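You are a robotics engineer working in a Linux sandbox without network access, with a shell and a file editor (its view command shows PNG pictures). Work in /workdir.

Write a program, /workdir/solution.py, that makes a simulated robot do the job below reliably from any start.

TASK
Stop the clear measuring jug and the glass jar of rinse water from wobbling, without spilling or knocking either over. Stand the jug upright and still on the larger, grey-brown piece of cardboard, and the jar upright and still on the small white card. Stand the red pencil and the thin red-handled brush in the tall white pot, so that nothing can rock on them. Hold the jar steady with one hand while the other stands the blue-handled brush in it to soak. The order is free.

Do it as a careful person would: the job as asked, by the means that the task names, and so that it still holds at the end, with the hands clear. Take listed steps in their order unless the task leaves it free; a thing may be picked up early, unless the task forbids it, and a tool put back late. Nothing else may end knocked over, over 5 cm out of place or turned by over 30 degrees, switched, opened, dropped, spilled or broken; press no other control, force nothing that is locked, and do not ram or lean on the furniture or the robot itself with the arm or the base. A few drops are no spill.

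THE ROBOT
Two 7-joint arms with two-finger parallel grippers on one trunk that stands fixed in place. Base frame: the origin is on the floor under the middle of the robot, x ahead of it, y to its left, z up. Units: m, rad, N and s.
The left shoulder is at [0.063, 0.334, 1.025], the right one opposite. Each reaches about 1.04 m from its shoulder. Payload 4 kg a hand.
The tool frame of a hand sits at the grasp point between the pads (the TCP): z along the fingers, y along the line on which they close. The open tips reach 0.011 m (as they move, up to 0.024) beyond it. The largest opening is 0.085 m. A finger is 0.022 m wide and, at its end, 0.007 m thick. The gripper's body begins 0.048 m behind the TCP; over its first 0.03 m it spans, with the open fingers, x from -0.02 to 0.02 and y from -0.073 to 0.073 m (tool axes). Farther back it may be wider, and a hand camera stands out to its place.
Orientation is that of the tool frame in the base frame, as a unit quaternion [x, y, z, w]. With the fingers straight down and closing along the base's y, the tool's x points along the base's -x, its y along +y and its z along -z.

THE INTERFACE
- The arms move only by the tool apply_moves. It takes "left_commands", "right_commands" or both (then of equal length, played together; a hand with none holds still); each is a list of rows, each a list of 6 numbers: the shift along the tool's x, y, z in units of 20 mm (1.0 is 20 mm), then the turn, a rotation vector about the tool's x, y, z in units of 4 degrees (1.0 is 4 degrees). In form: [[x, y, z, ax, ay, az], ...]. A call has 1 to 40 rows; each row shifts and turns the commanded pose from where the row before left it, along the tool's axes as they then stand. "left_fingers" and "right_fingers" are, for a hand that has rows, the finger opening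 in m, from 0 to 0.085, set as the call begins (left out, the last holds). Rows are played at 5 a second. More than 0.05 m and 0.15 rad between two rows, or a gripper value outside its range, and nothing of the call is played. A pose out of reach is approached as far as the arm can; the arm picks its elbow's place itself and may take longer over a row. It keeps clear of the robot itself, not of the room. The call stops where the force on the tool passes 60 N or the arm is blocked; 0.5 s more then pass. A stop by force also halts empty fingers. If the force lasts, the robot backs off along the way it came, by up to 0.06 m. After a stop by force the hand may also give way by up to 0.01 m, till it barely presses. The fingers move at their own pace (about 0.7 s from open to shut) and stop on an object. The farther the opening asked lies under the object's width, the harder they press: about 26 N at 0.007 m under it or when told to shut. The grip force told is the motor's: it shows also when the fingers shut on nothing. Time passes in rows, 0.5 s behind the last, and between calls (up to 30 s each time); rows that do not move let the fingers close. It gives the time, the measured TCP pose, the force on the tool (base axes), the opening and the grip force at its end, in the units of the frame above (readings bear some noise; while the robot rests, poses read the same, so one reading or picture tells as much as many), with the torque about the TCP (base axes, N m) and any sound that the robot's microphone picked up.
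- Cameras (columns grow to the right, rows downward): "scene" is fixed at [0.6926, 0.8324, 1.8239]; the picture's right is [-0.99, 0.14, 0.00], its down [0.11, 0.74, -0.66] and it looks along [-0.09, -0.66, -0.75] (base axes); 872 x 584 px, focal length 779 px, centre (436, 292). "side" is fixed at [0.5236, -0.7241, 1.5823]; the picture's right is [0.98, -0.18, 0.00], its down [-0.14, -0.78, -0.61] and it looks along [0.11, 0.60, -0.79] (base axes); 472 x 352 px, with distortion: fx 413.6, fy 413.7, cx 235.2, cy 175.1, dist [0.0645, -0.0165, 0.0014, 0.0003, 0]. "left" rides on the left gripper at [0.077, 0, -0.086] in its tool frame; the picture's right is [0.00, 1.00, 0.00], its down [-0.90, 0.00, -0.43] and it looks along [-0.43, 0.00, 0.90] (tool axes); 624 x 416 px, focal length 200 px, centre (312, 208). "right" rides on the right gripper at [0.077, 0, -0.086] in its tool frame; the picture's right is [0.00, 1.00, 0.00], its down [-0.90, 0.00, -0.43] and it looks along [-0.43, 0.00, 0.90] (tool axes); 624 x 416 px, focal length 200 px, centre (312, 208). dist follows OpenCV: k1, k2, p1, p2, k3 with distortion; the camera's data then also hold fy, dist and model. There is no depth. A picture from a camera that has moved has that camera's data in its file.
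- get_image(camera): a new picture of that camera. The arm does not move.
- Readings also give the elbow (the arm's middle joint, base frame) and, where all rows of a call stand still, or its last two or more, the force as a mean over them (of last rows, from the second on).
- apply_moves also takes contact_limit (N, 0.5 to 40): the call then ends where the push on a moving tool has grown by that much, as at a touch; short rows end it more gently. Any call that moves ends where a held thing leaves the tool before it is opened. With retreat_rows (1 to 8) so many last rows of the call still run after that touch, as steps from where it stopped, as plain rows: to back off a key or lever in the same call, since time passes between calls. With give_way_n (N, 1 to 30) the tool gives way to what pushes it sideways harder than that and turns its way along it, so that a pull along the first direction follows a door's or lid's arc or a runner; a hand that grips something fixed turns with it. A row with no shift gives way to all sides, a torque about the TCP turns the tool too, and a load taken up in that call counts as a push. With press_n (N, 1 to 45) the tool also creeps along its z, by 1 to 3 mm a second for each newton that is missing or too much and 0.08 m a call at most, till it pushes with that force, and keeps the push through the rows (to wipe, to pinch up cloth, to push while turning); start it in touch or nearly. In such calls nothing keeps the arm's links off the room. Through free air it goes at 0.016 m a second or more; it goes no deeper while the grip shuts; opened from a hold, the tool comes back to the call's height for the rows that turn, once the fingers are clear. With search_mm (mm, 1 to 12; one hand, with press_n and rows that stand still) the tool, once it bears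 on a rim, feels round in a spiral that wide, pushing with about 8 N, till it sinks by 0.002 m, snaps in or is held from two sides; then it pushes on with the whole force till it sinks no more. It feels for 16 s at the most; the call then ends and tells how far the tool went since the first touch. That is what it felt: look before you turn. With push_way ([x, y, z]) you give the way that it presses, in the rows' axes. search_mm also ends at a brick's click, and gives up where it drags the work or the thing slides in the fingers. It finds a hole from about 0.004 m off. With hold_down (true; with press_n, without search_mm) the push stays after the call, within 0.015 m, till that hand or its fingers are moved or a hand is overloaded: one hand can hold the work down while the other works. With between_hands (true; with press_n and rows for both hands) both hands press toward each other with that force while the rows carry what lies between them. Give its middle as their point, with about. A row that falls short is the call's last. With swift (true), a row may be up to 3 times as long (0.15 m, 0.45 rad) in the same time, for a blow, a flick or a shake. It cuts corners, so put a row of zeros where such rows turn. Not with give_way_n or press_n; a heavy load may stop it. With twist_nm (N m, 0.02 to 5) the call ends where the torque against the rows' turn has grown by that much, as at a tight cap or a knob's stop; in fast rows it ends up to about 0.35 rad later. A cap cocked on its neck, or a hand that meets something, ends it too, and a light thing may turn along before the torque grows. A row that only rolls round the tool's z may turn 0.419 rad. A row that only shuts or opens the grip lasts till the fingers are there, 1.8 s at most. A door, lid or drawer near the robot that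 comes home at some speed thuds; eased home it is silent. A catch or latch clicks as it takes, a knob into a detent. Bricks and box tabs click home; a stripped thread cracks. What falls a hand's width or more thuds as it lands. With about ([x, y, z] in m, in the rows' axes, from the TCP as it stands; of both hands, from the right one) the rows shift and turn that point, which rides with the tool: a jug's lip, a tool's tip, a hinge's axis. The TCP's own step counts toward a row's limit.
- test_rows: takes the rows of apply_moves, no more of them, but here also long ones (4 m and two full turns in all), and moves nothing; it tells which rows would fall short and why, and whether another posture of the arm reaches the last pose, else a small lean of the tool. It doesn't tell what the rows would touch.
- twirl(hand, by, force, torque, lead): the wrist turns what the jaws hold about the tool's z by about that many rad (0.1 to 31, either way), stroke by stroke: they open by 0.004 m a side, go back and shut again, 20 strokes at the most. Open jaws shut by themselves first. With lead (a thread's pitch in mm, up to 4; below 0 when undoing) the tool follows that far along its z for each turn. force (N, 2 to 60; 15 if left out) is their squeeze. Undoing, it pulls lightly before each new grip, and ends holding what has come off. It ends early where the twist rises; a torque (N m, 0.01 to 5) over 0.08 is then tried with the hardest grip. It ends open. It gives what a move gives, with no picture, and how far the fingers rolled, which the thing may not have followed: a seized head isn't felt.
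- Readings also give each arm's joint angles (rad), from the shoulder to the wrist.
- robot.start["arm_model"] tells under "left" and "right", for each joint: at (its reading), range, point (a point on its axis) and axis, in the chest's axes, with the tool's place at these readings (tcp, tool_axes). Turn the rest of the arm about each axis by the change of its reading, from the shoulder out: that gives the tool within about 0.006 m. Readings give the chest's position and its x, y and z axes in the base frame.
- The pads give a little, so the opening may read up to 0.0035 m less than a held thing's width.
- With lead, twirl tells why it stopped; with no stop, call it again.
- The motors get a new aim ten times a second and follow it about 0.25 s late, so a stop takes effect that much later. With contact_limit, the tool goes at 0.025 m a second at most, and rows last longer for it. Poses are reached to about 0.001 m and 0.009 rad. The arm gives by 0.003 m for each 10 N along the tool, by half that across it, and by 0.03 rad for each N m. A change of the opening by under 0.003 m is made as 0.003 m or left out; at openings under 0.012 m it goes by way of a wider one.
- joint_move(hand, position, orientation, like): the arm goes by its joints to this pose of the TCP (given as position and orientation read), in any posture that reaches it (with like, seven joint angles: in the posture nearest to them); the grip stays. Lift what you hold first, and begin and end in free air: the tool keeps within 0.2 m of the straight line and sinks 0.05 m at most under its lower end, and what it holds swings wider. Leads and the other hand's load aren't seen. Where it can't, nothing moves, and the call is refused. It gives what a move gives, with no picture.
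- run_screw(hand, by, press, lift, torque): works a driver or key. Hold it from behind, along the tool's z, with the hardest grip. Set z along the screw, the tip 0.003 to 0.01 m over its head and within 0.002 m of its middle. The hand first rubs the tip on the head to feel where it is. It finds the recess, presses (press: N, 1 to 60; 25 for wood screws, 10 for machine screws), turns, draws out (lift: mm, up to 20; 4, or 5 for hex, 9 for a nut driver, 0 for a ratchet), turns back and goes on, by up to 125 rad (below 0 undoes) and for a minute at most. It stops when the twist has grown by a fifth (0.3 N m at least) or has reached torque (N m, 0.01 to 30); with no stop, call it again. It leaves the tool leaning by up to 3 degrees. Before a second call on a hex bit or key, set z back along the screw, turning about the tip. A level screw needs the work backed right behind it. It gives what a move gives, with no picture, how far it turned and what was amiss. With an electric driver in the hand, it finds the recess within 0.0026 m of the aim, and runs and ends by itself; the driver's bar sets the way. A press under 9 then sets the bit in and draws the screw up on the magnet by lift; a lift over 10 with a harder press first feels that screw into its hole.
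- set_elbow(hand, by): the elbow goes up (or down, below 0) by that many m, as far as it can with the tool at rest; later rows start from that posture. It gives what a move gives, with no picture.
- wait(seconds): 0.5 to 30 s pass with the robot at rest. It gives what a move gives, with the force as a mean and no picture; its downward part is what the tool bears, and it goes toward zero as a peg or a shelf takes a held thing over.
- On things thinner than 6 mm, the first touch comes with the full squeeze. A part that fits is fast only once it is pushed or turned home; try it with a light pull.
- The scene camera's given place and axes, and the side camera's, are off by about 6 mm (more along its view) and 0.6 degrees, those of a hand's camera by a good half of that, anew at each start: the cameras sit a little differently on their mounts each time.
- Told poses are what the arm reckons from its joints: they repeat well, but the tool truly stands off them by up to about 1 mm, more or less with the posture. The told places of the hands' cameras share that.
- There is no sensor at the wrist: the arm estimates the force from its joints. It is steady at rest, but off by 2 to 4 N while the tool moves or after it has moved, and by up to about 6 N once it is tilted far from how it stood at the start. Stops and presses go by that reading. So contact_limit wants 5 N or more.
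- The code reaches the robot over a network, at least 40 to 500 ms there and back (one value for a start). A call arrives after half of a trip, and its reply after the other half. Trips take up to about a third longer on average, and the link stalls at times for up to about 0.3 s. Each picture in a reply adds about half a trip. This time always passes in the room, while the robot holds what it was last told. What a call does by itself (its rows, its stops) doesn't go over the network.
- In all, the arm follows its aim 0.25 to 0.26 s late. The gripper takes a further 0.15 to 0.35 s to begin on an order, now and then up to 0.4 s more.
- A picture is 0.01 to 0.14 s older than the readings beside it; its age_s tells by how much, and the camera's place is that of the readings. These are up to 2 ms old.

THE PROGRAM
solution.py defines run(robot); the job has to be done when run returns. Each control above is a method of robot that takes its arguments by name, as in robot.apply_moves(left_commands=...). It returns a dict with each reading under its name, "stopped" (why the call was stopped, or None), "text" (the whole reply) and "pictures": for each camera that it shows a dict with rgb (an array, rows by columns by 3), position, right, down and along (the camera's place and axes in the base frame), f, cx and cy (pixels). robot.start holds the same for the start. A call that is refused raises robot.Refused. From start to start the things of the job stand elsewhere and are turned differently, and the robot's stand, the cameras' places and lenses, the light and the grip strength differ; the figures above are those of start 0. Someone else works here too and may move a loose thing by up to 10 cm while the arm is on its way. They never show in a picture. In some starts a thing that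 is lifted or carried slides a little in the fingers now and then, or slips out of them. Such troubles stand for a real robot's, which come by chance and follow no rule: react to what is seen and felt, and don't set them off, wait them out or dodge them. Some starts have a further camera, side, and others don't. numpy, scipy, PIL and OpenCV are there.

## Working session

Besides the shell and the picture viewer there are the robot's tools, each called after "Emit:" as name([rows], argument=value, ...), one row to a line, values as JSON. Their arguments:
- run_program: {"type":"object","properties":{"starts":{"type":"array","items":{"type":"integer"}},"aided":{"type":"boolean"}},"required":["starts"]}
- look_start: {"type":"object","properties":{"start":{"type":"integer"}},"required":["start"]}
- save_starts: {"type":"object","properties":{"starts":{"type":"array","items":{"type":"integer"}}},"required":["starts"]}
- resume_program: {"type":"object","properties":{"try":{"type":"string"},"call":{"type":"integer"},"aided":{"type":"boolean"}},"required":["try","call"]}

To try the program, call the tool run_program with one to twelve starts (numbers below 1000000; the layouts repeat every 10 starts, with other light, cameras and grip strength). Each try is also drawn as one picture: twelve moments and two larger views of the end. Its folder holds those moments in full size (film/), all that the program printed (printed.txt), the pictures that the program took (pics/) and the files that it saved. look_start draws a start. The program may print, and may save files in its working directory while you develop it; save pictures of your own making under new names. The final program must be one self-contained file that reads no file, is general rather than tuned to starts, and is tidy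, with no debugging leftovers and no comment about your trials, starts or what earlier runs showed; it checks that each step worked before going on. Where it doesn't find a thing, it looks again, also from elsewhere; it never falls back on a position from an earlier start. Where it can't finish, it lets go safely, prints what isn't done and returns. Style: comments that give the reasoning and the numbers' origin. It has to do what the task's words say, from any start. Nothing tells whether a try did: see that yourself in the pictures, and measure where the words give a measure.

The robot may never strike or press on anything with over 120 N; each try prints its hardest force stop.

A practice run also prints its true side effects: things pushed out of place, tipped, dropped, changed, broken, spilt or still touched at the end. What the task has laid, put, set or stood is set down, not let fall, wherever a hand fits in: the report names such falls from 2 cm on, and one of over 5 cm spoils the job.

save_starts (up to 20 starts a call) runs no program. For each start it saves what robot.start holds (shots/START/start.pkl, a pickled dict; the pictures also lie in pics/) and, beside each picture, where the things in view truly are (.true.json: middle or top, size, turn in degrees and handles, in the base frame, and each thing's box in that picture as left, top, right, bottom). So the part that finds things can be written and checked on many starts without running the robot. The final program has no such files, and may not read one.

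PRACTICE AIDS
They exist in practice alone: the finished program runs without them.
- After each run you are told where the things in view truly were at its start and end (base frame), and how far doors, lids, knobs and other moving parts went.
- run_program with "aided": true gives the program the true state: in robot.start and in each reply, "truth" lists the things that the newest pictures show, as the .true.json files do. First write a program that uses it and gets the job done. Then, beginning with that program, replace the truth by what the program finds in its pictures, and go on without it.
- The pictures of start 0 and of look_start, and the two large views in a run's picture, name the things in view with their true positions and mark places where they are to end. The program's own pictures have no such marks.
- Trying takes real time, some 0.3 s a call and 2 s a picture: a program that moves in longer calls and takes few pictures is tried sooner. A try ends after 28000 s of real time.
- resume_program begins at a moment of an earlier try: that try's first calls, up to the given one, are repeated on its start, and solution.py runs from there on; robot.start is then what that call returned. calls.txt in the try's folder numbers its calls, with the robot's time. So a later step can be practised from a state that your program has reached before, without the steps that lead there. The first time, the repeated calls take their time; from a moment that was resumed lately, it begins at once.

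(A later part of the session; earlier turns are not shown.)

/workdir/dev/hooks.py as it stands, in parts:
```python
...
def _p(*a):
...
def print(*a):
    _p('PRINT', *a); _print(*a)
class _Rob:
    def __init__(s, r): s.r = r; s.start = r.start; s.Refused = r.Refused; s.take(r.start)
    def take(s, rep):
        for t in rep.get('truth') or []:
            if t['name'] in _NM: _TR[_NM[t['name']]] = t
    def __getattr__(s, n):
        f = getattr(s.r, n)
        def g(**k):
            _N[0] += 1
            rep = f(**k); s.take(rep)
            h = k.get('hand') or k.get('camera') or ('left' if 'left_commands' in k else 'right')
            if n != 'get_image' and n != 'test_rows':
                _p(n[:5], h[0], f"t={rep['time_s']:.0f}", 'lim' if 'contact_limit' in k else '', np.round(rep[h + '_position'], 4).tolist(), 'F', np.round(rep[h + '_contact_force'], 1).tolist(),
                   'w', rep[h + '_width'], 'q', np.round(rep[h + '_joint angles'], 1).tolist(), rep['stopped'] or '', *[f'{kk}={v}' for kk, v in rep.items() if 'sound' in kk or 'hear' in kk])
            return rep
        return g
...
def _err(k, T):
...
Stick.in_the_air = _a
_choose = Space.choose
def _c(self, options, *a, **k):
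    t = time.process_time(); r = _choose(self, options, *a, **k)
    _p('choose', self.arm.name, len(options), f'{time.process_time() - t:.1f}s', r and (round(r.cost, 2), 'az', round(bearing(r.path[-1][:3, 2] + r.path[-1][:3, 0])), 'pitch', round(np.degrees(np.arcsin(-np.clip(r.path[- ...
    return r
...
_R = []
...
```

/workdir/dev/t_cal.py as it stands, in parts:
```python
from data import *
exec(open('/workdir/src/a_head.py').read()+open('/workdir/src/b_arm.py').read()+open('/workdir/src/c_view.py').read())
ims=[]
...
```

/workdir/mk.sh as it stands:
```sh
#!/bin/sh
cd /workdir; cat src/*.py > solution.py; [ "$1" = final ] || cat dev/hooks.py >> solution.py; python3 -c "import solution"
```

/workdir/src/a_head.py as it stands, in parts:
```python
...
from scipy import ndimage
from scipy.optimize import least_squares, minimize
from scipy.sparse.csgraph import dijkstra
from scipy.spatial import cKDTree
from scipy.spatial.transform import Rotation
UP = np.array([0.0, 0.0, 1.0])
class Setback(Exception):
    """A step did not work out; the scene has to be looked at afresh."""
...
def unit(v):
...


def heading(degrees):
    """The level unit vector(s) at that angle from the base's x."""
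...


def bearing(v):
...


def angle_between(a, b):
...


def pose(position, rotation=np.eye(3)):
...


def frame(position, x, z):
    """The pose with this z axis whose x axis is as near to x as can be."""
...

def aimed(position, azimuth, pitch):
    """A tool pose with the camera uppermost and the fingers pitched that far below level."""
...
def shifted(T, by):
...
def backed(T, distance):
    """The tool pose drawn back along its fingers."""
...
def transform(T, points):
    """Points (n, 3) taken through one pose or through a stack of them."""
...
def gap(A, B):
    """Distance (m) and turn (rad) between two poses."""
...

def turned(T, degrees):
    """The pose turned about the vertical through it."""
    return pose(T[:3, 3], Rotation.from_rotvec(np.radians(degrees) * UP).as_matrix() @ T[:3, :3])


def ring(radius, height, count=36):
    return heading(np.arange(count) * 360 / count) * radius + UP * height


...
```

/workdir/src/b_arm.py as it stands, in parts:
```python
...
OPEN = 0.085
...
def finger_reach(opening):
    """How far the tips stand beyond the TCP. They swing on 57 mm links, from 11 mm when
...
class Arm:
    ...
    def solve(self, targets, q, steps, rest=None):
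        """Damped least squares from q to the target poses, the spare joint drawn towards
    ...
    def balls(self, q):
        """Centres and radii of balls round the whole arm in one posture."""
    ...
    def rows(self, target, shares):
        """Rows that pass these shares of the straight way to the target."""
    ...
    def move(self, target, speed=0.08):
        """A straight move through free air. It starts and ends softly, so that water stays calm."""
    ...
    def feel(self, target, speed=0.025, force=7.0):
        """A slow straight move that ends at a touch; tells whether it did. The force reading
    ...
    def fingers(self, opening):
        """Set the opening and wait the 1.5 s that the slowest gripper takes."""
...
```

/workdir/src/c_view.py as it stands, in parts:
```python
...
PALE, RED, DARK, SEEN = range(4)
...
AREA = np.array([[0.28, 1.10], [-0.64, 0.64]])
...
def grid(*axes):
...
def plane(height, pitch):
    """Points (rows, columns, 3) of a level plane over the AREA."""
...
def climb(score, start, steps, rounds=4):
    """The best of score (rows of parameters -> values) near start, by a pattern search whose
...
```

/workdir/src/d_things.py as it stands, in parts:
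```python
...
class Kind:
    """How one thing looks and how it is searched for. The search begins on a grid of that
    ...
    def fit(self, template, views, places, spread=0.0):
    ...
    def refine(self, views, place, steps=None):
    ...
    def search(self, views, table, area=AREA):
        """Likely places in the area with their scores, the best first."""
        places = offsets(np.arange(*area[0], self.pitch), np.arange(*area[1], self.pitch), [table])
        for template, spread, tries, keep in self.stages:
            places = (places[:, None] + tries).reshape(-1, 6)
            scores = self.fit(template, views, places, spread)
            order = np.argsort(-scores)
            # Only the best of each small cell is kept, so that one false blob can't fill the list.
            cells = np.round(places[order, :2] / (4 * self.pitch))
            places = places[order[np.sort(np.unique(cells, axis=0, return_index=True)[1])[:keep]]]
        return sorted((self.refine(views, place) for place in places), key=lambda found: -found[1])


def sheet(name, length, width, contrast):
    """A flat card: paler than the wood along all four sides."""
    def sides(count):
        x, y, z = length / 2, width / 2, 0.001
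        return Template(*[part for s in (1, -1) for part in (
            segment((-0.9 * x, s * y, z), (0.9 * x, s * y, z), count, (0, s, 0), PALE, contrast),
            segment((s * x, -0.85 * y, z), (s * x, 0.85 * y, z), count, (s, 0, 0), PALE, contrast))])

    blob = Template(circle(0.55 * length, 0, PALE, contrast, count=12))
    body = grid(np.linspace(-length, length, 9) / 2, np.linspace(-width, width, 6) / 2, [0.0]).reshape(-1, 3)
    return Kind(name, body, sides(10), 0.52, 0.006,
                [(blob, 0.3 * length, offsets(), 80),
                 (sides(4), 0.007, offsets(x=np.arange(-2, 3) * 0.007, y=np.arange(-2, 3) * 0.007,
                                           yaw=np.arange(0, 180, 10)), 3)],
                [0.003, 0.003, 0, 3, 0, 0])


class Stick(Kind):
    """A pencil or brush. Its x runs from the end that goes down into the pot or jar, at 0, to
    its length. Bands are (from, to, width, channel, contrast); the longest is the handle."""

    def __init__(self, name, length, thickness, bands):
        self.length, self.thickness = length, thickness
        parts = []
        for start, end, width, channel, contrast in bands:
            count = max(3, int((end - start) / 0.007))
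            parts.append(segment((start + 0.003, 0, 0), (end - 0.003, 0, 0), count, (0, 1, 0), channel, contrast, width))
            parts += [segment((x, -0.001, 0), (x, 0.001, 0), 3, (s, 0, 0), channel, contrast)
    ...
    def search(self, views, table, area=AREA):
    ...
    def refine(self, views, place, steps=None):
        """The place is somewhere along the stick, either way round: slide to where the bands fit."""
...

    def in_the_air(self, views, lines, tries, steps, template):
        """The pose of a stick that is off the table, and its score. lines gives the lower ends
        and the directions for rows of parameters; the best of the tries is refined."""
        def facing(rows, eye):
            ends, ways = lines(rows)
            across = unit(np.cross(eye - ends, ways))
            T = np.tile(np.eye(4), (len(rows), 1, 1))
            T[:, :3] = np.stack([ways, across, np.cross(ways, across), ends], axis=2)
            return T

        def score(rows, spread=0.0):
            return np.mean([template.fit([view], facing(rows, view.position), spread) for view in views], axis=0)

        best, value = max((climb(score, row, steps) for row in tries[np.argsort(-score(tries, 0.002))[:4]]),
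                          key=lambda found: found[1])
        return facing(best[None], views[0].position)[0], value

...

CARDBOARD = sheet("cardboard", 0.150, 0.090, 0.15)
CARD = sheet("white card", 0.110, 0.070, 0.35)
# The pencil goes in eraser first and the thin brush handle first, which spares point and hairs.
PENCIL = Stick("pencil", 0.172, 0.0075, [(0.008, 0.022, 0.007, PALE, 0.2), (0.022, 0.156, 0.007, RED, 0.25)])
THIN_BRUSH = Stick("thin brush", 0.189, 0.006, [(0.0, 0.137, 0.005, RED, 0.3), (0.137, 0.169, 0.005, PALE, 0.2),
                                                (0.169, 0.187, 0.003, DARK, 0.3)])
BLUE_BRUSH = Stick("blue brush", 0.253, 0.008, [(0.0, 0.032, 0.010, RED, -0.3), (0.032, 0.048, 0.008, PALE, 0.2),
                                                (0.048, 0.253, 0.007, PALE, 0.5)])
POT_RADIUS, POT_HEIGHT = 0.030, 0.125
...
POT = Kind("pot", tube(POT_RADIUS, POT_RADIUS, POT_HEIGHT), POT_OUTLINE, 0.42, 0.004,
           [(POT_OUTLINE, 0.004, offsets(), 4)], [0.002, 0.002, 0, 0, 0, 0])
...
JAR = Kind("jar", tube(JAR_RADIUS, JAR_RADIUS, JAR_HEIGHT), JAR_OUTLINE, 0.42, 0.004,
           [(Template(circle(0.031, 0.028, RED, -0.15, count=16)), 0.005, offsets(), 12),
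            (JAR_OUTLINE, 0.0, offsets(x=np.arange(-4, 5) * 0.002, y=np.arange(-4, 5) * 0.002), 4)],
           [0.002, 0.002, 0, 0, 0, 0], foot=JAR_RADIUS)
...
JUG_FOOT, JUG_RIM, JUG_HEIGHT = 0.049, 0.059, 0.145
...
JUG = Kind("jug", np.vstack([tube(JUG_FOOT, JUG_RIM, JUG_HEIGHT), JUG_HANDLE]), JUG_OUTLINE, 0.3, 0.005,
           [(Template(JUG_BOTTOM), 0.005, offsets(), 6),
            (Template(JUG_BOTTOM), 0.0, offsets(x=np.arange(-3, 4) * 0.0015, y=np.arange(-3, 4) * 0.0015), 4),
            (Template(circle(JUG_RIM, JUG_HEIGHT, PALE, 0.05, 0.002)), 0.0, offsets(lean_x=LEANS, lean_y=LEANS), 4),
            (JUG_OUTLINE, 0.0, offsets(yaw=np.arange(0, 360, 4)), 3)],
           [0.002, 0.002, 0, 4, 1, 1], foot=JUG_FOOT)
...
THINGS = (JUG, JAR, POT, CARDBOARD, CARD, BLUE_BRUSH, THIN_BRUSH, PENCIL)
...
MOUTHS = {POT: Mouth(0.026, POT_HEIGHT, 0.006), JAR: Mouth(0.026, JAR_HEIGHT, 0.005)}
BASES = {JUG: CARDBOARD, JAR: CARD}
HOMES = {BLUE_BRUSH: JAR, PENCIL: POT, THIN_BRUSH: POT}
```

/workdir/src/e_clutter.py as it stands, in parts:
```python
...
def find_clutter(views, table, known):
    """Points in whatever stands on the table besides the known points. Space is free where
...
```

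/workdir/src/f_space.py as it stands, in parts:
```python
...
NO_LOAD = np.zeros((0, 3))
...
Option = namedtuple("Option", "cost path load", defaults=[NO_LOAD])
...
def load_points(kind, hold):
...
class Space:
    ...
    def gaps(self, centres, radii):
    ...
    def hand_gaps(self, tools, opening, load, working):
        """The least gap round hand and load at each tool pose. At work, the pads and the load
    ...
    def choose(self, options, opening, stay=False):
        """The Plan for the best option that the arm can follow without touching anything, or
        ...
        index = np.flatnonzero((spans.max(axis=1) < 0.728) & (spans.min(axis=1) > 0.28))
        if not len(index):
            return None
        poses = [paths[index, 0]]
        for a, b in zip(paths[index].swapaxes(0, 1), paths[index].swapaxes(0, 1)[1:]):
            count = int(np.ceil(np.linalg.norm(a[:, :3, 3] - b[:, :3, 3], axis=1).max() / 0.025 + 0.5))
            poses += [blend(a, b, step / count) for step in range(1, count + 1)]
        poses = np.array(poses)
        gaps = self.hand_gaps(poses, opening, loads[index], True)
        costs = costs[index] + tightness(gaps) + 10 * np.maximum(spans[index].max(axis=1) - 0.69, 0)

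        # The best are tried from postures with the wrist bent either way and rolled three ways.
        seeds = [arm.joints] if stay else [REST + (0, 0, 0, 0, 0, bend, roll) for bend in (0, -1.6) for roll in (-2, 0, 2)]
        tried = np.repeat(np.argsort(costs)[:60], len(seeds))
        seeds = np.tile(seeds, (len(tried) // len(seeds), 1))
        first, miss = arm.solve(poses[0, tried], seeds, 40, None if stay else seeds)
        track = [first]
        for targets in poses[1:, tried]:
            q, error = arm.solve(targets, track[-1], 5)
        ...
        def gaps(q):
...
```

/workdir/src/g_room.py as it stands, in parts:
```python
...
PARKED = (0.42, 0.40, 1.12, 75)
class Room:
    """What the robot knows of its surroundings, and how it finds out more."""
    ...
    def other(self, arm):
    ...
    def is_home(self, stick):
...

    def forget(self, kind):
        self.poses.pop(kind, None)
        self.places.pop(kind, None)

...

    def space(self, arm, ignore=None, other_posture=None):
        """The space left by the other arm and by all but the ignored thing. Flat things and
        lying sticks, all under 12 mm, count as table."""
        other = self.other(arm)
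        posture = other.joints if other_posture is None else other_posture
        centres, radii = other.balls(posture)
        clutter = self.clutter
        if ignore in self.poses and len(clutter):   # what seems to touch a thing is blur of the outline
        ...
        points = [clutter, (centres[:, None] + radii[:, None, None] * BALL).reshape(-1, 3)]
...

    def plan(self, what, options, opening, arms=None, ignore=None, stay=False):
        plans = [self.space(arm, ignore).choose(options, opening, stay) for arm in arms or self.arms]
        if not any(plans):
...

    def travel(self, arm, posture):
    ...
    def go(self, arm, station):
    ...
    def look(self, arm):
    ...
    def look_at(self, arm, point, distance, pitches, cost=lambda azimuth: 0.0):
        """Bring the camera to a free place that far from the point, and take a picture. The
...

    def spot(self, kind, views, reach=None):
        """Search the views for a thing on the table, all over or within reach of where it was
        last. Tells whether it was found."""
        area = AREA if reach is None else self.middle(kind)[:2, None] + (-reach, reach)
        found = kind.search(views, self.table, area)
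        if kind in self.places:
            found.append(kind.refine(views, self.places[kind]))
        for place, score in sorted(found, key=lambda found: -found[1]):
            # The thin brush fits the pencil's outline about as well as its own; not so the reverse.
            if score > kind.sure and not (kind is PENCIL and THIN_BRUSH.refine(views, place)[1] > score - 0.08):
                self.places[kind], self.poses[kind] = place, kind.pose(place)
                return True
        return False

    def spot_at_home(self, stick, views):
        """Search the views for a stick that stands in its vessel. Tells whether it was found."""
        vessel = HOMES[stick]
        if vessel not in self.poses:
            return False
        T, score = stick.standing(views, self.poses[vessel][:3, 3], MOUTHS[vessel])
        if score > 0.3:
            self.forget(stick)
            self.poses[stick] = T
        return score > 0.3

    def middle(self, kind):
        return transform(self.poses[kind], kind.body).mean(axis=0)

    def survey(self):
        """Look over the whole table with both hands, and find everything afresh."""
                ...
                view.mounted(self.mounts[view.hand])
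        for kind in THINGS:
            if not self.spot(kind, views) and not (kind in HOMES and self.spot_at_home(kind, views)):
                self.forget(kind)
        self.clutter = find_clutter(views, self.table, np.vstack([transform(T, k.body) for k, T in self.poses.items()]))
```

```bash
cd /workdir; python3 - <<'E'
p='src/d_things.py'; s=open(p).read()
a=s.index("    def in_the_air(self"); b=s.index("CARDBOARD = sheet")
s=s[:a]+'''    def match(self, template, view, poses, spread):
        """A stick that is off the table shows its sides square to the line of sight."""
        facing = poses.copy()
        facing[:, :3, 1] = unit(np.cross(view.position - poses[:, :3, 3], poses[:, :3, 0]))
        return template.fit([view], facing, spread)

    def standing(self, views, centre, mouth):
        """Pose and score of the stick in a vessel: it rests on the rim at some bearing, with
        its foot anywhere on the floor."""
        def poses(rows):
            T = np.tile(np.eye(4), (len(rows), 1, 1))
            T[:, :3, 3] = centre + np.column_stack([rows[:, 1:], np.full(len(rows), mouth.floor)])
            rim = centre + UP * mouth.height + heading(rows[:, 0]) * (mouth.radius - self.thickness / 2)
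            T[:, :3, 0] = unit(rim - T[:, :3, 3])
            return T

        across = np.linspace(-mouth.radius, mouth.radius, 9)
        tries = grid(np.arange(0, 360, 6.0), across, across).reshape(-1, 3)
        tries = tries[np.hypot(tries[:, 1], tries[:, 2]) <= mouth.radius]
        return self.best_pose(self.outline.beyond(mouth.height - mouth.floor), views, poses, tries, [3, 0.003, 0.003])


'''+s[b:]
s=s.replace('''        return sorted((self.refine(views, place) for place in places), key=lambda found: -found[1])
''','''        return sorted((self.refine(views, place) for place in places), key=lambda found: -found[1])

    def match(self, template, view, poses, spread):
        return template.fit([view], poses, spread)

    def best_pose(self, template, views, poses, tries, steps, doubt=0.0):
        """The best pose of a family, and its score. poses turns rows of parameters into poses,
        the best of the tries are refined, and doubt is taken off for each unit of a parameter."""
        def score(rows, spread=0.0):
            fits = [self.match(template, view, poses(rows), spread) for view in views]
            return np.mean(fits, axis=0) - (np.abs(rows) * doubt).sum(axis=1)

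        best, value = max((climb(score, row, steps) for row in tries[np.argsort(-score(tries, 0.002))[:5]]),
                          key=lambda found: found[1])
        return poses(best[None])[0], value

    def in_hand(self, view, tool, hold):
        """The thing's pose in the tool frame, and its score. Between flat pads it can only
        slide and swivel in their plane, away from the hold that it had."""
        def poses(rows):
            T = np.tile(np.eye(4), (len(rows), 1, 1))
            T[:, :3, :3] = Rotation.from_rotvec(np.radians(rows[:, 2:]) * (0, 1, 0)).as_matrix()
            T[:, [0, 2], 3] = rows[:, :2]
            return tool @ T @ hold

        slides = np.arange(-0.03, 0.031, 0.005)
        tries = grid(slides, slides, np.arange(-30, 30.1, 1.5)).reshape(-1, 3)
        T, score = self.best_pose(self.outline, [view], poses, tries, [0.002, 0.002, 0.7], (1.5, 1.5, 0.002))
        return np.linalg.inv(tool) @ T, score
''')
s=s.replace('''PENCIL = Stick("pencil", 0.172, 0.0075, [(0.008, 0.022, 0.007, PALE, 0.2), (0.022, 0.156, 0.007, RED, 0.25)])''',
'''PENCIL = Stick("pencil", 0.172, 0.0075, [(0.0, 0.022, 0.007, PALE, 0.2), (0.022, 0.156, 0.007, RED, 0.25)])''')
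open(p,'w').write(s)

p='src/f_space.py'; s=open(p).read()
s=s.replace('''        gaps = self.hand_gaps(poses, opening, loads[index], True)
''','''        gaps = self.hand_gaps(poses, opening, loads[index], True)
        gaps[0] = np.minimum(gaps[0], self.hand_gaps(poses[0], arm.opening, NO_LOAD, True))   # as it arrives
''')
open(p,'w').write(s)

p='src/g_room.py'; s=open(p).read()
a=s.index("    def spot(self"); b=s.index("    def spot_at_home")
s=s[:a]+'''    def spot(self, kind, views, reach=None):
        """Search the views for a thing on the table, all over or within reach of where it was
        last. Tells whether it was found."""
        area = AREA if reach is None else self.middle(kind)[:2, None] + (-reach, reach)
        found = [(score, place) for place, score in kind.search(views, self.table, area)
                 if score > kind.sure and not self.mistaken(kind, views, place)]
        if kind in self.places:
            place, score = kind.refine(views, self.places[kind])
            if score > kind.sure:
                found.append((score + 0.1, place))   # most things stay where they are
        if found:
            self.put(kind, max(found, key=lambda pair: pair[0])[1])
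        return bool(found)

    def mistaken(self, kind, views, place):
        """The pencil and the thin brush look alike, but for the brush's long head."""
        if kind not in (PENCIL, THIN_BRUSH):
            return False
        twin = PENCIL if kind is THIN_BRUSH else THIN_BRUSH
        middle = transform(kind.pose(place), kind.body).mean(axis=0)
        brush = THIN_BRUSH.refine(views, place)[0]
        has_head = THIN_BRUSH.fit(THIN_BRUSH.outline.beyond(0.163), views, brush[None])[0] > 0.5
        on_twin = twin in self.places and np.linalg.norm(self.middle(twin) - middle) < 0.02
        return has_head != (kind is THIN_BRUSH) or (on_twin and not has_head)

'''+s[b:]
s=s.replace('''    def forget(self, kind):''','''    def put(self, kind, place):
        self.places[kind], self.poses[kind] = place, kind.pose(place)

    def forget(self, kind):''')
s=s.replace('''    def middle(self, kind):
        return transform(self.poses[kind], kind.body).mean(axis=0)

''','')
s=s.replace('''    def put(self, kind, place):''','''    def middle(self, kind):
        return transform(self.poses[kind], kind.body).mean(axis=0)

    def put(self, kind, place):''')
a=s.index("        for kind in THINGS:")
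s=s[:a]+'''        for kind in THINGS:
            self.find(kind, views)
        known = [transform(T, kind.body) for kind, T in self.poses.items()]
        self.clutter = find_clutter(views, self.table, np.vstack(known + [np.zeros((1, 3))]))

    def find(self, kind, views):
        """Find a thing on the table or in its vessel. If the views don't show it, look closely
        from two sides at where it was last, and at its vessel."""
        def seen():
            return self.spot(kind, views) or (kind in HOMES and self.spot_at_home(kind, views))

        if seen():
            return
        for point in [self.middle(k) for k in (kind, HOMES.get(kind)) if k in self.poses]:
            arm, views = self.arms[int(point[1] < 0)], []
            try:
                for side in (-60, 60):
                    views.append(self.look_at(arm, point, 0.33, (75, 60), lambda azimuth: angle_between(
                        heading(azimuth), heading(side)) / 100))
            except Setback as setback:
                print(f"Looking for the {kind.name}: {setback}.")
            self.go(arm, PARKED)
            if views and seen():
                return
        self.forget(kind)
'''
open(p,'w').write(s)
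E
cat > src/h_job.py <<'E'


# ---------------------------------------------------------------- the job

# Vessels travel this low: one that slides 2 cm in the fingers still clears the sticks, and
# one that slips out lands upright.
CARRY = 0.03
STICK_OPENING = 0.026   # leaves 9 mm on either side of a stick
MOVED = 0.015           # a thing seen farther than this from where it was has been moved
WATCH = 0.14            # how far round its last place a thing is searched for; it is moved by up to 0.1

# Where a stick is pinched, from its lower end, best first. The fingers have to stay above the
# pot's rim, or above the camera of the hand that holds the jar.
PINCHES = {BLUE_BRUSH: (0.205, 0.19, 0.22, 0.175), PENCIL: (0.143, 0.149, 0.137), THIN_BRUSH: (0.143, 0.149, 0.137)}
# What the opening reads on each thing: its width, less up to 3.5 mm that the pads give.
WIDTHS = {JUG: (0.001, 0.009), JAR: (0.052, 0.068), **{stick: (0.0008, 0.012) for stick in HOMES}}


def approach(tool):
    """The direction from which a hand comes to a grasp: between straight above, which leaves
    the things alone, and along the fingers, which keeps them in the camera's view."""
    return unit(UP - tool[:3, 2])


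def upright(T, position, turn=0.0):
    """A vessel's pose stood upright at that position and turned about its axis."""
    return frame(position, heading(bearing(T[:, 0]) + turn), UP)


def jug_grips():
    """(cost, tool pose in the jug's frame): a pinch of the wall that fills the pads, away from
    spout and handle."""
    slope, depth = (JUG_RIM - JUG_FOOT) / JUG_HEIGHT, 0.016
    for angle, side, turn in itertools.product(range(60, 136, 15), (1, -1), (90, -90)):
        out = heading(side * angle)
        pinch = out * (JUG_RIM - 0.001 - depth * slope) + UP * (JUG_HEIGHT - depth)
        yield abs(angle - 90) / 300, frame(pinch, heading(side * angle + turn), -UP - slope * out)


def jar_grips(azimuths, pitches):
    """(cost, tool pose in the jar's frame): round the jar, as low as leaves the palm 5 mm clear
    of its lip. The first pitch is liked best."""
    for azimuth, pitch in itertools.product(azimuths, pitches):
        yield abs(pitch - pitches[0]) / 200, aimed(UP * 0.056, azimuth, pitch)


class Job:
    def __init__(self, robot):
        self.room = Room(robot)

    # -- taking and letting go

    def close_in(self, arm, kind, grasp, way, stations):
        """From the first station on, come nearer to a grasp along the way and look again at
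        each station. Gives the corrected grasp, or None if the thing has been moved."""
        room = self.room
        grip = np.linalg.inv(room.poses[kind]) @ grasp
        for distance in stations:
            if distance != stations[0] and arm.feel(shifted(grasp, distance * way)):
                raise Setback(f"something is in the way to the {kind.name}")
            if not room.spot(kind, [room.look(arm)], WATCH):
                raise Setback(f"the {kind.name} is not where it was")
            planned, grasp = grasp, room.poses[kind] @ grip
            shift, turn = gap(planned, grasp)
            if shift > MOVED or turn > 0.2:
                arm.move(shifted(planned, stations[0] * way))
                return None
        return grasp

    def reach_for(self, kind, options, opening, stations):
        """Bring a hand to the last station before the best grasp. Gives the arm and the grasp."""
        room = self.room
        for _ in range(4):
            plan = room.plan(f"take the {kind.name}", list(options()), opening, ignore=kind)
            room.go(room.other(plan.arm), PARKED)
            room.travel(plan.arm, plan.posture)
            grasp = self.close_in(plan.arm, kind, plan.path[1], approach(plan.path[1]), stations)
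            if grasp is not None:
                return plan.arm, grasp
        raise Setback(f"the {kind.name} keeps being moved")

    def grip(self, arm, kind):
        arm.fingers(0)
        arm.held, arm.hold = kind, np.linalg.inv(arm.pose) @ self.room.poses[kind]
        if not self.holds(arm):
            raise Setback(f"the {arm.name} hand has missed the {kind.name}")
        self.room.forget(kind)

    def holds(self, arm):
        return arm.held is not None and WIDTHS[arm.held][0] < arm.opening < WIDTHS[arm.held][1]

    def check_hold(self, arm, view):
        """See how the thing sits in the hand now."""
        hold, score = arm.held.in_hand(view, arm.pose, arm.hold)
        if not self.holds(arm) or score < 0.2:
            raise Setback(f"the {arm.held.name} is not seen in the hand")
        arm.hold = hold

    def set_down(self, arm, opening):
        """Lower what the hand holds until it touches the table, and let go."""
        room, kind = self.room, arm.held
        lowest = transform(arm.pose @ arm.hold, kind.body)[:, 2].min()
        if not arm.feel(shifted(arm.pose, UP * (room.table - 0.015 - lowest)), 0.008):
            raise Setback(f"the {kind.name} has not touched down")
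        T = arm.pose @ arm.hold
        height = room.table + (kind.thickness / 2 if kind in HOMES else 0)
        room.put(kind, np.array([*T[:2, 3], height, bearing(T[:, 0]) * (kind is not JAR), 0, 0]))
        arm.held = None
        arm.fingers(opening)

    def withdraw(self, arm):
        arm.move(shifted(arm.pose, 0.12 * approach(arm.pose)))
        arm.fingers(OPEN)

    # -- the jug and the jar

    def on_base(self, vessel):
        """Upright, with its middle within 1 cm of the card's long axis and 2 cm of its middle."""
        room, base = self.room, BASES[vessel]
        if vessel not in room.places or base not in room.places:
            return False
        along, across = np.abs(np.linalg.inv(room.poses[base]) @ room.poses[vessel][:, 3])[:2]
        return along < 0.02 and across < 0.01 and np.hypot(*room.places[vessel][4:]) < 3.5

    def move_vessel(self, vessel):
        room, base = self.room, BASES[vessel]
        # At the last station the fingertips are about 1 cm above the rim.
        opening, stations = (0.04, (0.11, 0.045)) if vessel is JUG else (OPEN, (0.14, 0.06))
        for stick in HOMES:
            if stick in room.places and cKDTree(transform(room.poses[stick], stick.body)).query(
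                    room.poses[base][:3, 3])[0] < vessel.foot + 0.008:
                self.lay_down(self.pick(stick))

        def options():
            start = room.poses[vessel]
            for cost, grip in jug_grips() if vessel is JUG else jar_grips(range(0, 360, 10), (60, 75, 45, 35, 25)):
                for turn in range(-45, 46, 15):
                    here, there = start @ grip, upright(start, room.poses[base][:3, 3], turn) @ grip
                    above, beyond = (shifted(T, stations[0] * approach(T)) for T in (here, there))
                    yield Option(cost + abs(turn) / 300, [above, here, above, beyond, there])

        arm, grasp = self.reach_for(vessel, options, opening, stations)
        if opening < OPEN:
            arm.fingers(opening)
        if arm.feel(grasp):
            raise Setback(f"the hand has met the {vessel.name} too early")
        self.grip(arm, vessel)
        self.lift(arm)
        for _ in range(3):
            goal = room.poses[base][:3, 3]
            self.carry(arm, goal, opening)
            view = room.look(arm)
            self.check_hold(arm, view)
            room.spot(base, [view], WATCH)   # if the vessel hides it, it has not been moved far
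            if np.linalg.norm(room.poses[base][:3, 3] - goal) < MOVED:
                break
        arm.move(self.hovering(arm, room.poses[base][:3, 3]), 0.02)
        self.set_down(arm, opening)
        self.withdraw(arm)
        views = [room.look(arm), room.look_at(arm, room.poses[vessel][:3, 3], 0.36, (70, 55))]
        if not (room.spot(vessel, views, WATCH) and room.spot(base, views, WATCH) and self.on_base(vessel)):
            raise Setback(f"the {vessel.name} is not seen standing on the {base.name}")

    def hovering(self, arm, point):
        """The tool pose that holds the vessel upright at carrying height over the point."""
        return upright(arm.pose @ arm.hold, np.r_[point[:2], self.room.table + CARRY]) @ np.linalg.inv(arm.hold)

    def lift(self, arm):
        """Lift the vessel until it is seen to hang at carrying height."""
        for _ in range(3):
            arm.move(self.hovering(arm, (arm.pose @ arm.hold)[:3, 3]), 0.02)
            self.check_hold(arm, self.room.look(arm))
            if (arm.pose @ arm.hold)[2, 3] > self.room.table + CARRY - 0.007:
                return
        raise Setback(f"the {arm.held.name} slides through the fingers")

    def carry(self, arm, goal, opening):
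        """Take the vessel low over the table to above the goal: round whatever stands between,
        and over it only if there is no other way."""
        start, grip = arm.pose @ arm.hold, np.linalg.inv(arm.hold)
        here, load, options = start[:3, 3], load_points(arm.held, arm.hold), []
        across = heading(bearing(goal - here) + 90)
        for turn, aside, share, height in itertools.product(
                range(-45, 46, 15), np.arange(-4, 5) * 0.03, (0.2, 0.5, 0.8), (CARRY, 0.13)):
            via = here + share * (goal - here) + aside * across
            path = [upright(start, np.r_[point[:2], self.room.table + z], part * turn) @ grip for point, z, part in (
                (here, CARRY, 0), (here, height, 0), (via, height, share), (goal, height, 1), (goal, CARRY, 1), (goal, 0, 1))]
            path.append(shifted(path[-1], 0.12 * approach(path[-1])))
            options.append(Option(abs(turn) / 300 + abs(aside) + 3 * (height > CARRY), path, load))
        for T in self.room.plan(f"carry the {arm.held.name}", options, opening, [arm], stay=True).path[1:5]:
            if gap(arm.pose, T)[0] > 0.008:
                arm.move(T, 0.05)

    # -- the sticks

    def pick(self, stick):
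        """Pinch a lying stick from straight above and lift it. Gives the arm. The camera is to
        be on the side of the upper end; any other pinch is a makeshift to get it into the open."""
        room, hover = self.room, 0.065
        pinches = [(0.1 * rank, along, 1) for rank, along in enumerate(PINCHES[stick])]
        pinches += [(2 + 5 * abs(along - stick.length / 2), along, side)
                    for along in np.arange(0.03, stick.length - 0.025, 0.015) for side in (1, -1)]

        def options():
            T = room.poses[stick]
            for cost, along, side in pinches:
                point = np.r_[(T[:3, 3] + along * T[:3, 0])[:2], room.table + finger_reach(STICK_OPENING)]
                grasp = frame(point, side * T[:3, 0], -UP)
                yield Option(cost, [shifted(grasp, hover * UP), grasp])

        arm, grasp = self.reach_for(stick, options, STICK_OPENING, (hover,))
        arm.fingers(STICK_OPENING)
        # The table's height is seen to 2 mm, but a stick needs it to 1 mm: the tips feel for it.
        if (arm.feel(shifted(grasp, 0.011 * UP)) or not arm.feel(shifted(grasp, -0.01 * UP), 0.006)
                or arm.pose[2, 3] > grasp[2, 3] + 0.006):
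            raise Setback(f"the fingers have not found the table beside the {stick.name}")
        arm.move(shifted(arm.pose, 0.001 * UP))
        self.grip(arm, stick)
        arm.hold = frame(arm.hold[:3, 3] * (1, 0, 1), arm.hold[:3, 0] * (1, 0, 0), UP)   # the pads centre and align it
        arm.move(shifted(arm.pose, hover * UP), 0.04)
        return arm

    def lay_down(self, arm):
        """Lay the stick in the hand on an open spot of the table."""
        room, stick = self.room, arm.held
        things = np.vstack([transform(T, kind.body) for kind, T in room.poses.items()])[:, :2]
        taken, between = cKDTree(np.vstack([things, room.clutter[:, :2]])), Delaunay(things)
        grip, load, options = np.linalg.inv(arm.hold), load_points(stick, arm.hold), []
        for point, yaw in itertools.product(plane(room.table + stick.thickness / 2, 0.04).reshape(-1, 3), range(0, 360, 30)):
            T = frame(point, heading(yaw), -UP)
            line = transform(T, stick.body)[:, :2]
            free = taken.query(line)[0]
            # What lies between things that stand on the table is table too.
            if free.min() > 0.02 and (between.find_simplex(line) >= 0).all():
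                cost = 20 * max(0, 0.1 - free[-8:].min()) + 10 * max(0, 0.05 - free.min()) + gap(arm.pose, T)[0]
                options.append(Option(cost, [shifted(T @ grip, 0.07 * UP), T @ grip], load))
        plan = room.plan(f"lay the {stick.name} down", options, STICK_OPENING, [arm])
        room.travel(arm, plan.posture)
        arm.move(shifted(plan.path[1], 0.02 * UP))
        self.set_down(arm, STICK_OPENING)
        self.withdraw(arm)

    def insertions(self, arm):
        """Options to stand the held stick in its vessel, leaning away from the hand about as it
        will rest. Its end comes over the mouth, through it and to the floor; the hand draws back.
        Going in beside the middle passes a stick that stands there already."""
        vessel = HOMES[arm.held]
        centre, mouth = self.room.poses[vessel][:3, 3], MOUTHS[vessel]
        leans = (18, 10) if vessel is JAR else (8, 0, 14)
        grip, load = np.linalg.inv(arm.hold), load_points(arm.held, arm.hold)
        for azimuth, lean, aside in itertools.product(range(0, 360, 15), leans, (0, -0.011, 0.011)):
            T = aimed(centre + aside * heading(azimuth + 90), azimuth, lean)
            foot = UP * mouth.floor - heading(azimuth) * np.tan(np.radians(lean)) * (mouth.height - mouth.floor) / 2
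            path = [shifted(T, by) @ grip for by in (UP * (mouth.height + 0.035), UP * (mouth.height - 0.015), foot)]
            yield Option(abs(lean - leans[0]) / 100, path + [backed(path[-1], 0.06)], load)

    def gather_at_pot(self, arm):
        """Bring the stick over the pot, and the other camera square to the plane of the pads."""
        room = self.room
        plan = room.plan(f"stand the {arm.held.name} in the pot", list(self.insertions(arm)), STICK_OPENING, [arm])
        room.travel(arm, plan.posture)
        return plan.path, room.look_at(room.other(arm), room.poses[POT][:3, 3] + UP * (POT_HEIGHT + 0.06), 0.3, (35, 50),
                                       lambda azimuth: 1 - abs(heading(azimuth) @ arm.pose[:3, 1]))

    def gather_at_jar(self, arm):
        """Bring the brush over the jar, and the other hand to 11 cm before it. That hand comes
        in low, to leave room above, and best from the side of its own shoulder."""
        room, helper, pairs = self.room, self.room.other(arm), []
        insertions, jar = list(self.insertions(arm)), room.poses[JAR]
        for off in range(-60, 61, 15):
            grips = jar_grips([bearing(jar[:3, 3] - helper.points[1]) + off], (20, 30, 40))
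            holds = [Option(cost + abs(off) / 100, [backed(jar @ grip, 0.11), jar @ grip]) for cost, grip in grips]
            hold = room.space(helper, JAR).choose(holds, OPEN)
            if hold:
                gripping = helper.solve(hold.path[1][None], hold.posture[None], 30)[0][0]
                # Its camera sees the brush swivel only if it looks across the plane of the pads.
                options = [option._replace(cost=option.cost + hold.cost + max(0, 1 - 1.5 * abs(
                    option.path[0][:3, 1] @ hold.path[0][:3, 2]))) for option in insertions]
                plan = room.space(arm, None, [hold.posture, gripping]).choose(options, STICK_OPENING)
                pairs += [(plan, hold)] if plan else []
        if not pairs:
            raise Setback("there is no room for both hands at the jar")
        plan, hold = min(pairs, key=lambda pair: pair[0].cost)
        room.travel(helper, hold.posture)
        room.travel(arm, plan.posture)
        return plan.path, room.look(helper)

    def steady_jar(self, helper, jar):
        """Close the helping hand round the jar. Tells whether it was still there."""
        grasp = pose(jar + UP * 0.056, helper.pose[:3, :3])
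        if helper.feel(backed(grasp, 0.065)) or not self.room.spot(JAR, [self.room.look(helper)], WATCH):
            raise Setback("the way to the jar is not free")
        if np.linalg.norm(self.room.poses[JAR][:3, 3] - jar) > MOVED:
            helper.move(backed(grasp, 0.11))
            return False
        if helper.feel(grasp) or not WIDTHS[JAR][0] < helper.fingers(0) < WIDTHS[JAR][1]:
            raise Setback(f"the {helper.name} hand has missed the jar")
        return True

    def insert(self, arm):
        """Stand the held stick in its vessel and let go. Tells whether that went as planned; if
        not, the stick is still in the hand above the vessel."""
        room, helper, stick, vessel = self.room, self.room.other(arm), arm.held, HOMES[arm.held]
        path, view = self.gather_at_jar(arm) if vessel is JAR else self.gather_at_pot(arm)
        stick_path, centre = [T @ arm.hold for T in path], room.poses[vessel][:3, 3]
        if not room.spot(vessel, [view], WATCH):
            raise Setback(f"the {vessel.name} is not where it was")
        self.check_hold(arm, view)
        # Stick and vessel are seen in the same picture, so its errors cancel.
        shift = room.poses[vessel][:3, 3] - centre
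        above, inside, down = (shifted(T, shift) @ np.linalg.inv(arm.hold) for T in stick_path[:3])
        if np.linalg.norm(shift) > MOVED or gap(down, path[2])[0] > MOVED or gap(down, path[2])[1] > 0.12:
            return False
        if vessel is JAR and not self.steady_jar(helper, centre):
            return False
        arm.move(above)
        if (arm.feel(inside) or arm.feel(shifted(down, 0.015 * UP))):
            arm.move(inside)
            arm.move(above)
            if vessel is JAR:
                helper.fingers(OPEN)
                helper.move(backed(helper.pose, 0.11))
            return False
        arm.feel(shifted(down, -0.005 * UP), 0.008)
        if not self.holds(arm):
            raise Setback(f"the {stick.name} has slipped out")
        room.poses[stick], arm.held = arm.pose @ arm.hold, None
        arm.fingers(STICK_OPENING)
        arm.move(backed(arm.pose, 0.06))
        if vessel is JAR:
            helper.fingers(OPEN)
            helper.move(backed(helper.pose, 0.11))
        return True

    def stand(self, stick):
        room, vessel = self.room, HOMES[stick]
        arm = self.pick(stick)
        if arm.hold[0, 0] < 0 or -arm.hold[0, 3] < min(PINCHES[stick]) - 0.003:
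            self.lay_down(arm)
            arm = self.pick(stick)
        if not any(self.insert(arm) for _ in range(4)):
            raise Setback(f"the {stick.name} does not go into the {vessel.name}")
        views = [room.look(room.other(arm))]
        room.go(room.other(arm), PARKED)
        arm.fingers(OPEN)
        views.append(room.look_at(arm, room.poses[vessel][:3, 3] + UP * MOUTHS[vessel].height, 0.3, (70, 55)))
        if not (room.spot(vessel, views, WATCH) and room.spot_at_home(stick, views)):
            raise Setback(f"the {stick.name} is not seen standing in the {vessel.name}")

    # -- the whole

    def done(self, kind):
        return self.on_base(kind) if kind in BASES else self.room.is_home(kind)

    def ready(self, kind):
        """Whether the thing and its goal have been found, and no vessel is to come off it first."""
        first = {PENCIL: JUG, THIN_BRUSH: JAR, BLUE_BRUSH: JAR}.get(kind)
        return kind in self.room.places and GOALS[kind] in self.room.places and (first is None or self.done(first))

    def free_hands(self):
        """After a setback: put down safely what is held, and get both hands clear."""
        room = self.room
        for arm in room.arms:
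            if arm.held and not self.holds(arm):
                room.poses.setdefault(arm.held, pose((arm.pose @ arm.hold)[:3, 3] * (1, 1, 0) + UP * room.table))
                room.places.setdefault(arm.held, np.r_[room.poses[arm.held][:3, 3], 0, 0, 0])
                arm.held = None
        for arm in sorted(room.arms, key=lambda arm: arm.held is not None):
            if arm.held in HOMES:
                self.lay_down(arm)
            elif arm.held:
                self.set_down(arm, min(OPEN, arm.opening + 0.03))
                self.withdraw(arm)
            elif arm.pose[2, 3] < room.table + 0.22:
                arm.fingers(min(OPEN, arm.opening + 0.02))
                self.withdraw(arm)
            else:
                arm.fingers(OPEN)
            room.go(arm, PARKED)

    def work(self):
        """Do what is left, the step that has failed least first, and end on a look at it all."""
        room, failures, fresh = self.room, dict.fromkeys(GOALS, 0), True
        room.survey()
        while True:
            todo = [kind for kind in GOALS if not self.done(kind) and self.ready(kind) and failures[kind] < 5]
            if not todo and fresh:
                return
            if todo:
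                kind = min(todo, key=failures.get)
                try:
                    (self.move_vessel if kind in BASES else self.stand)(kind)
                    for arm in room.arms:
                        room.go(arm, PARKED)
                    fresh = False
                    continue
                except Setback as setback:
                    print(f"Setback: {setback}.")
                    failures[kind] += 1
                    self.free_hands()
            room.survey()
            fresh = True


def run(robot):
    job = Job(robot)
    job.work()
    for kind, goal in GOALS.items():
        if not job.done(kind):
            print(f"Not done: the {kind.name} is not seen standing {'on' if kind in BASES else 'in'} the {goal.name}.")
E
python3 - <<'E'
p='/workdir/src/d_things.py'; s=open(p).read()
s+="GOALS = {**BASES, **HOMES}\n"
open(p,'w').write(s)
p='/workdir/src/a_head.py'; s=open(p).read()
s=s.replace("from scipy.spatial import cKDTree","from scipy.spatial import Delaunay, cKDTree").replace("least_squares, minimize","least_squares")
a=s.index("def turned"); b=s.index("def ring"); s=s[:a]+s[b:]
open(p,'w').write(s)
p='/workdir/src/g_room.py'; s=open(p).read()
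s=s.replace('''    def space(self, arm, ignore=None, other_posture=None):''','''    def space(self, arm, ignore=None, other_postures=None):''')
s=s.replace('''        posture = other.joints if other_posture is None else other_posture
        centres, radii = other.balls(posture)
''','''        centres, radii = map(np.concatenate, zip(*map(other.balls, other_postures or [other.joints])))
''')
s=s.replace('''        plans = [self.space(arm, ignore).choose(options, opening, stay) for arm in arms or self.arms]''','''        plans = [self.space(arm, ignore).choose(options, opening, stay) for arm in arms or self.arms if options]''')
open(p,'w').write(s)
p='/workdir/dev/hooks.py'; s=open(p).read()
a=s.index("_air = "); b=s.index("_choose = ")
s=s[:a]+'''_bp = Kind.best_pose
def _a(self, t, views, *a, **k):
    r = _bp(self, t, views, *a, **k); _p('best_pose', self.name, [v.idx for v in views], f'{r[1]:.2f}', np.round(r[0][:3, 0 if self in HOMES else 2], 2).tolist(), 'z', round(r[0][2, 3], 3), _err(self, r[0])); return r
Kind.best_pose = _a
'''+s[b:]
s=s.replace("""rep['stopped'] or '', *[f'{kk}={v}' for kk, v in rep.items() if 'sound' in kk or 'hear' in kk])""",
"""(rep['stopped'] or '').replace('the force on the tool changed by as much as was asked', 'TOUCH'), *[f'{kk}={v}' for kk, v in rep.items() if 'sound' in kk or 'hear' in kk], *_held(rep, h))""")
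s=s.replace("class _Rob:","""def _held(rep, h):
    for a in (_R[0].arms if _R else []):
        t = _TR.get(a.held)
        if a.name == h and t:
            T = pose(rep[h + '_position'], Rotation.from_quat(rep[h + '_orientation']).as_matrix())
            return ['HELD', np.round(transform(np.linalg.inv(T), np.array([t['centre']]))[0] * 1000).astype(int).tolist(), t.get('tilt'), t.get('foot_top_z', [0])[0]]
    return []
class _Rob:""")
s=s.replace("""np.round(rep[h + '_position'], 4).tolist(), 'F', np.round(rep[h + '_contact_force'], 1).tolist(),
                   'w', rep[h + '_width'], 'q', np.round(rep[h + '_joint angles'], 1).tolist(),""","""_j(np.array(rep[h + '_position']) * 1000), 'F', _j(rep[h + '_contact_force']),
                   'w', rep[h + '_width'], *(['q', _j(np.array(rep[h + '_joint angles']) * 10)] if n[0] == 'j' else []),""")
s=s.replace("def _held(","def _j(v): return ','.join(f'{x:.0f}' for x in v)\ndef _held(")
s=s.replace("(round(r.cost, 2),","(float(round(r.cost, 2)),")
open(p,'w').write(s)
E
./mk.sh
```

```text
(no output)
```

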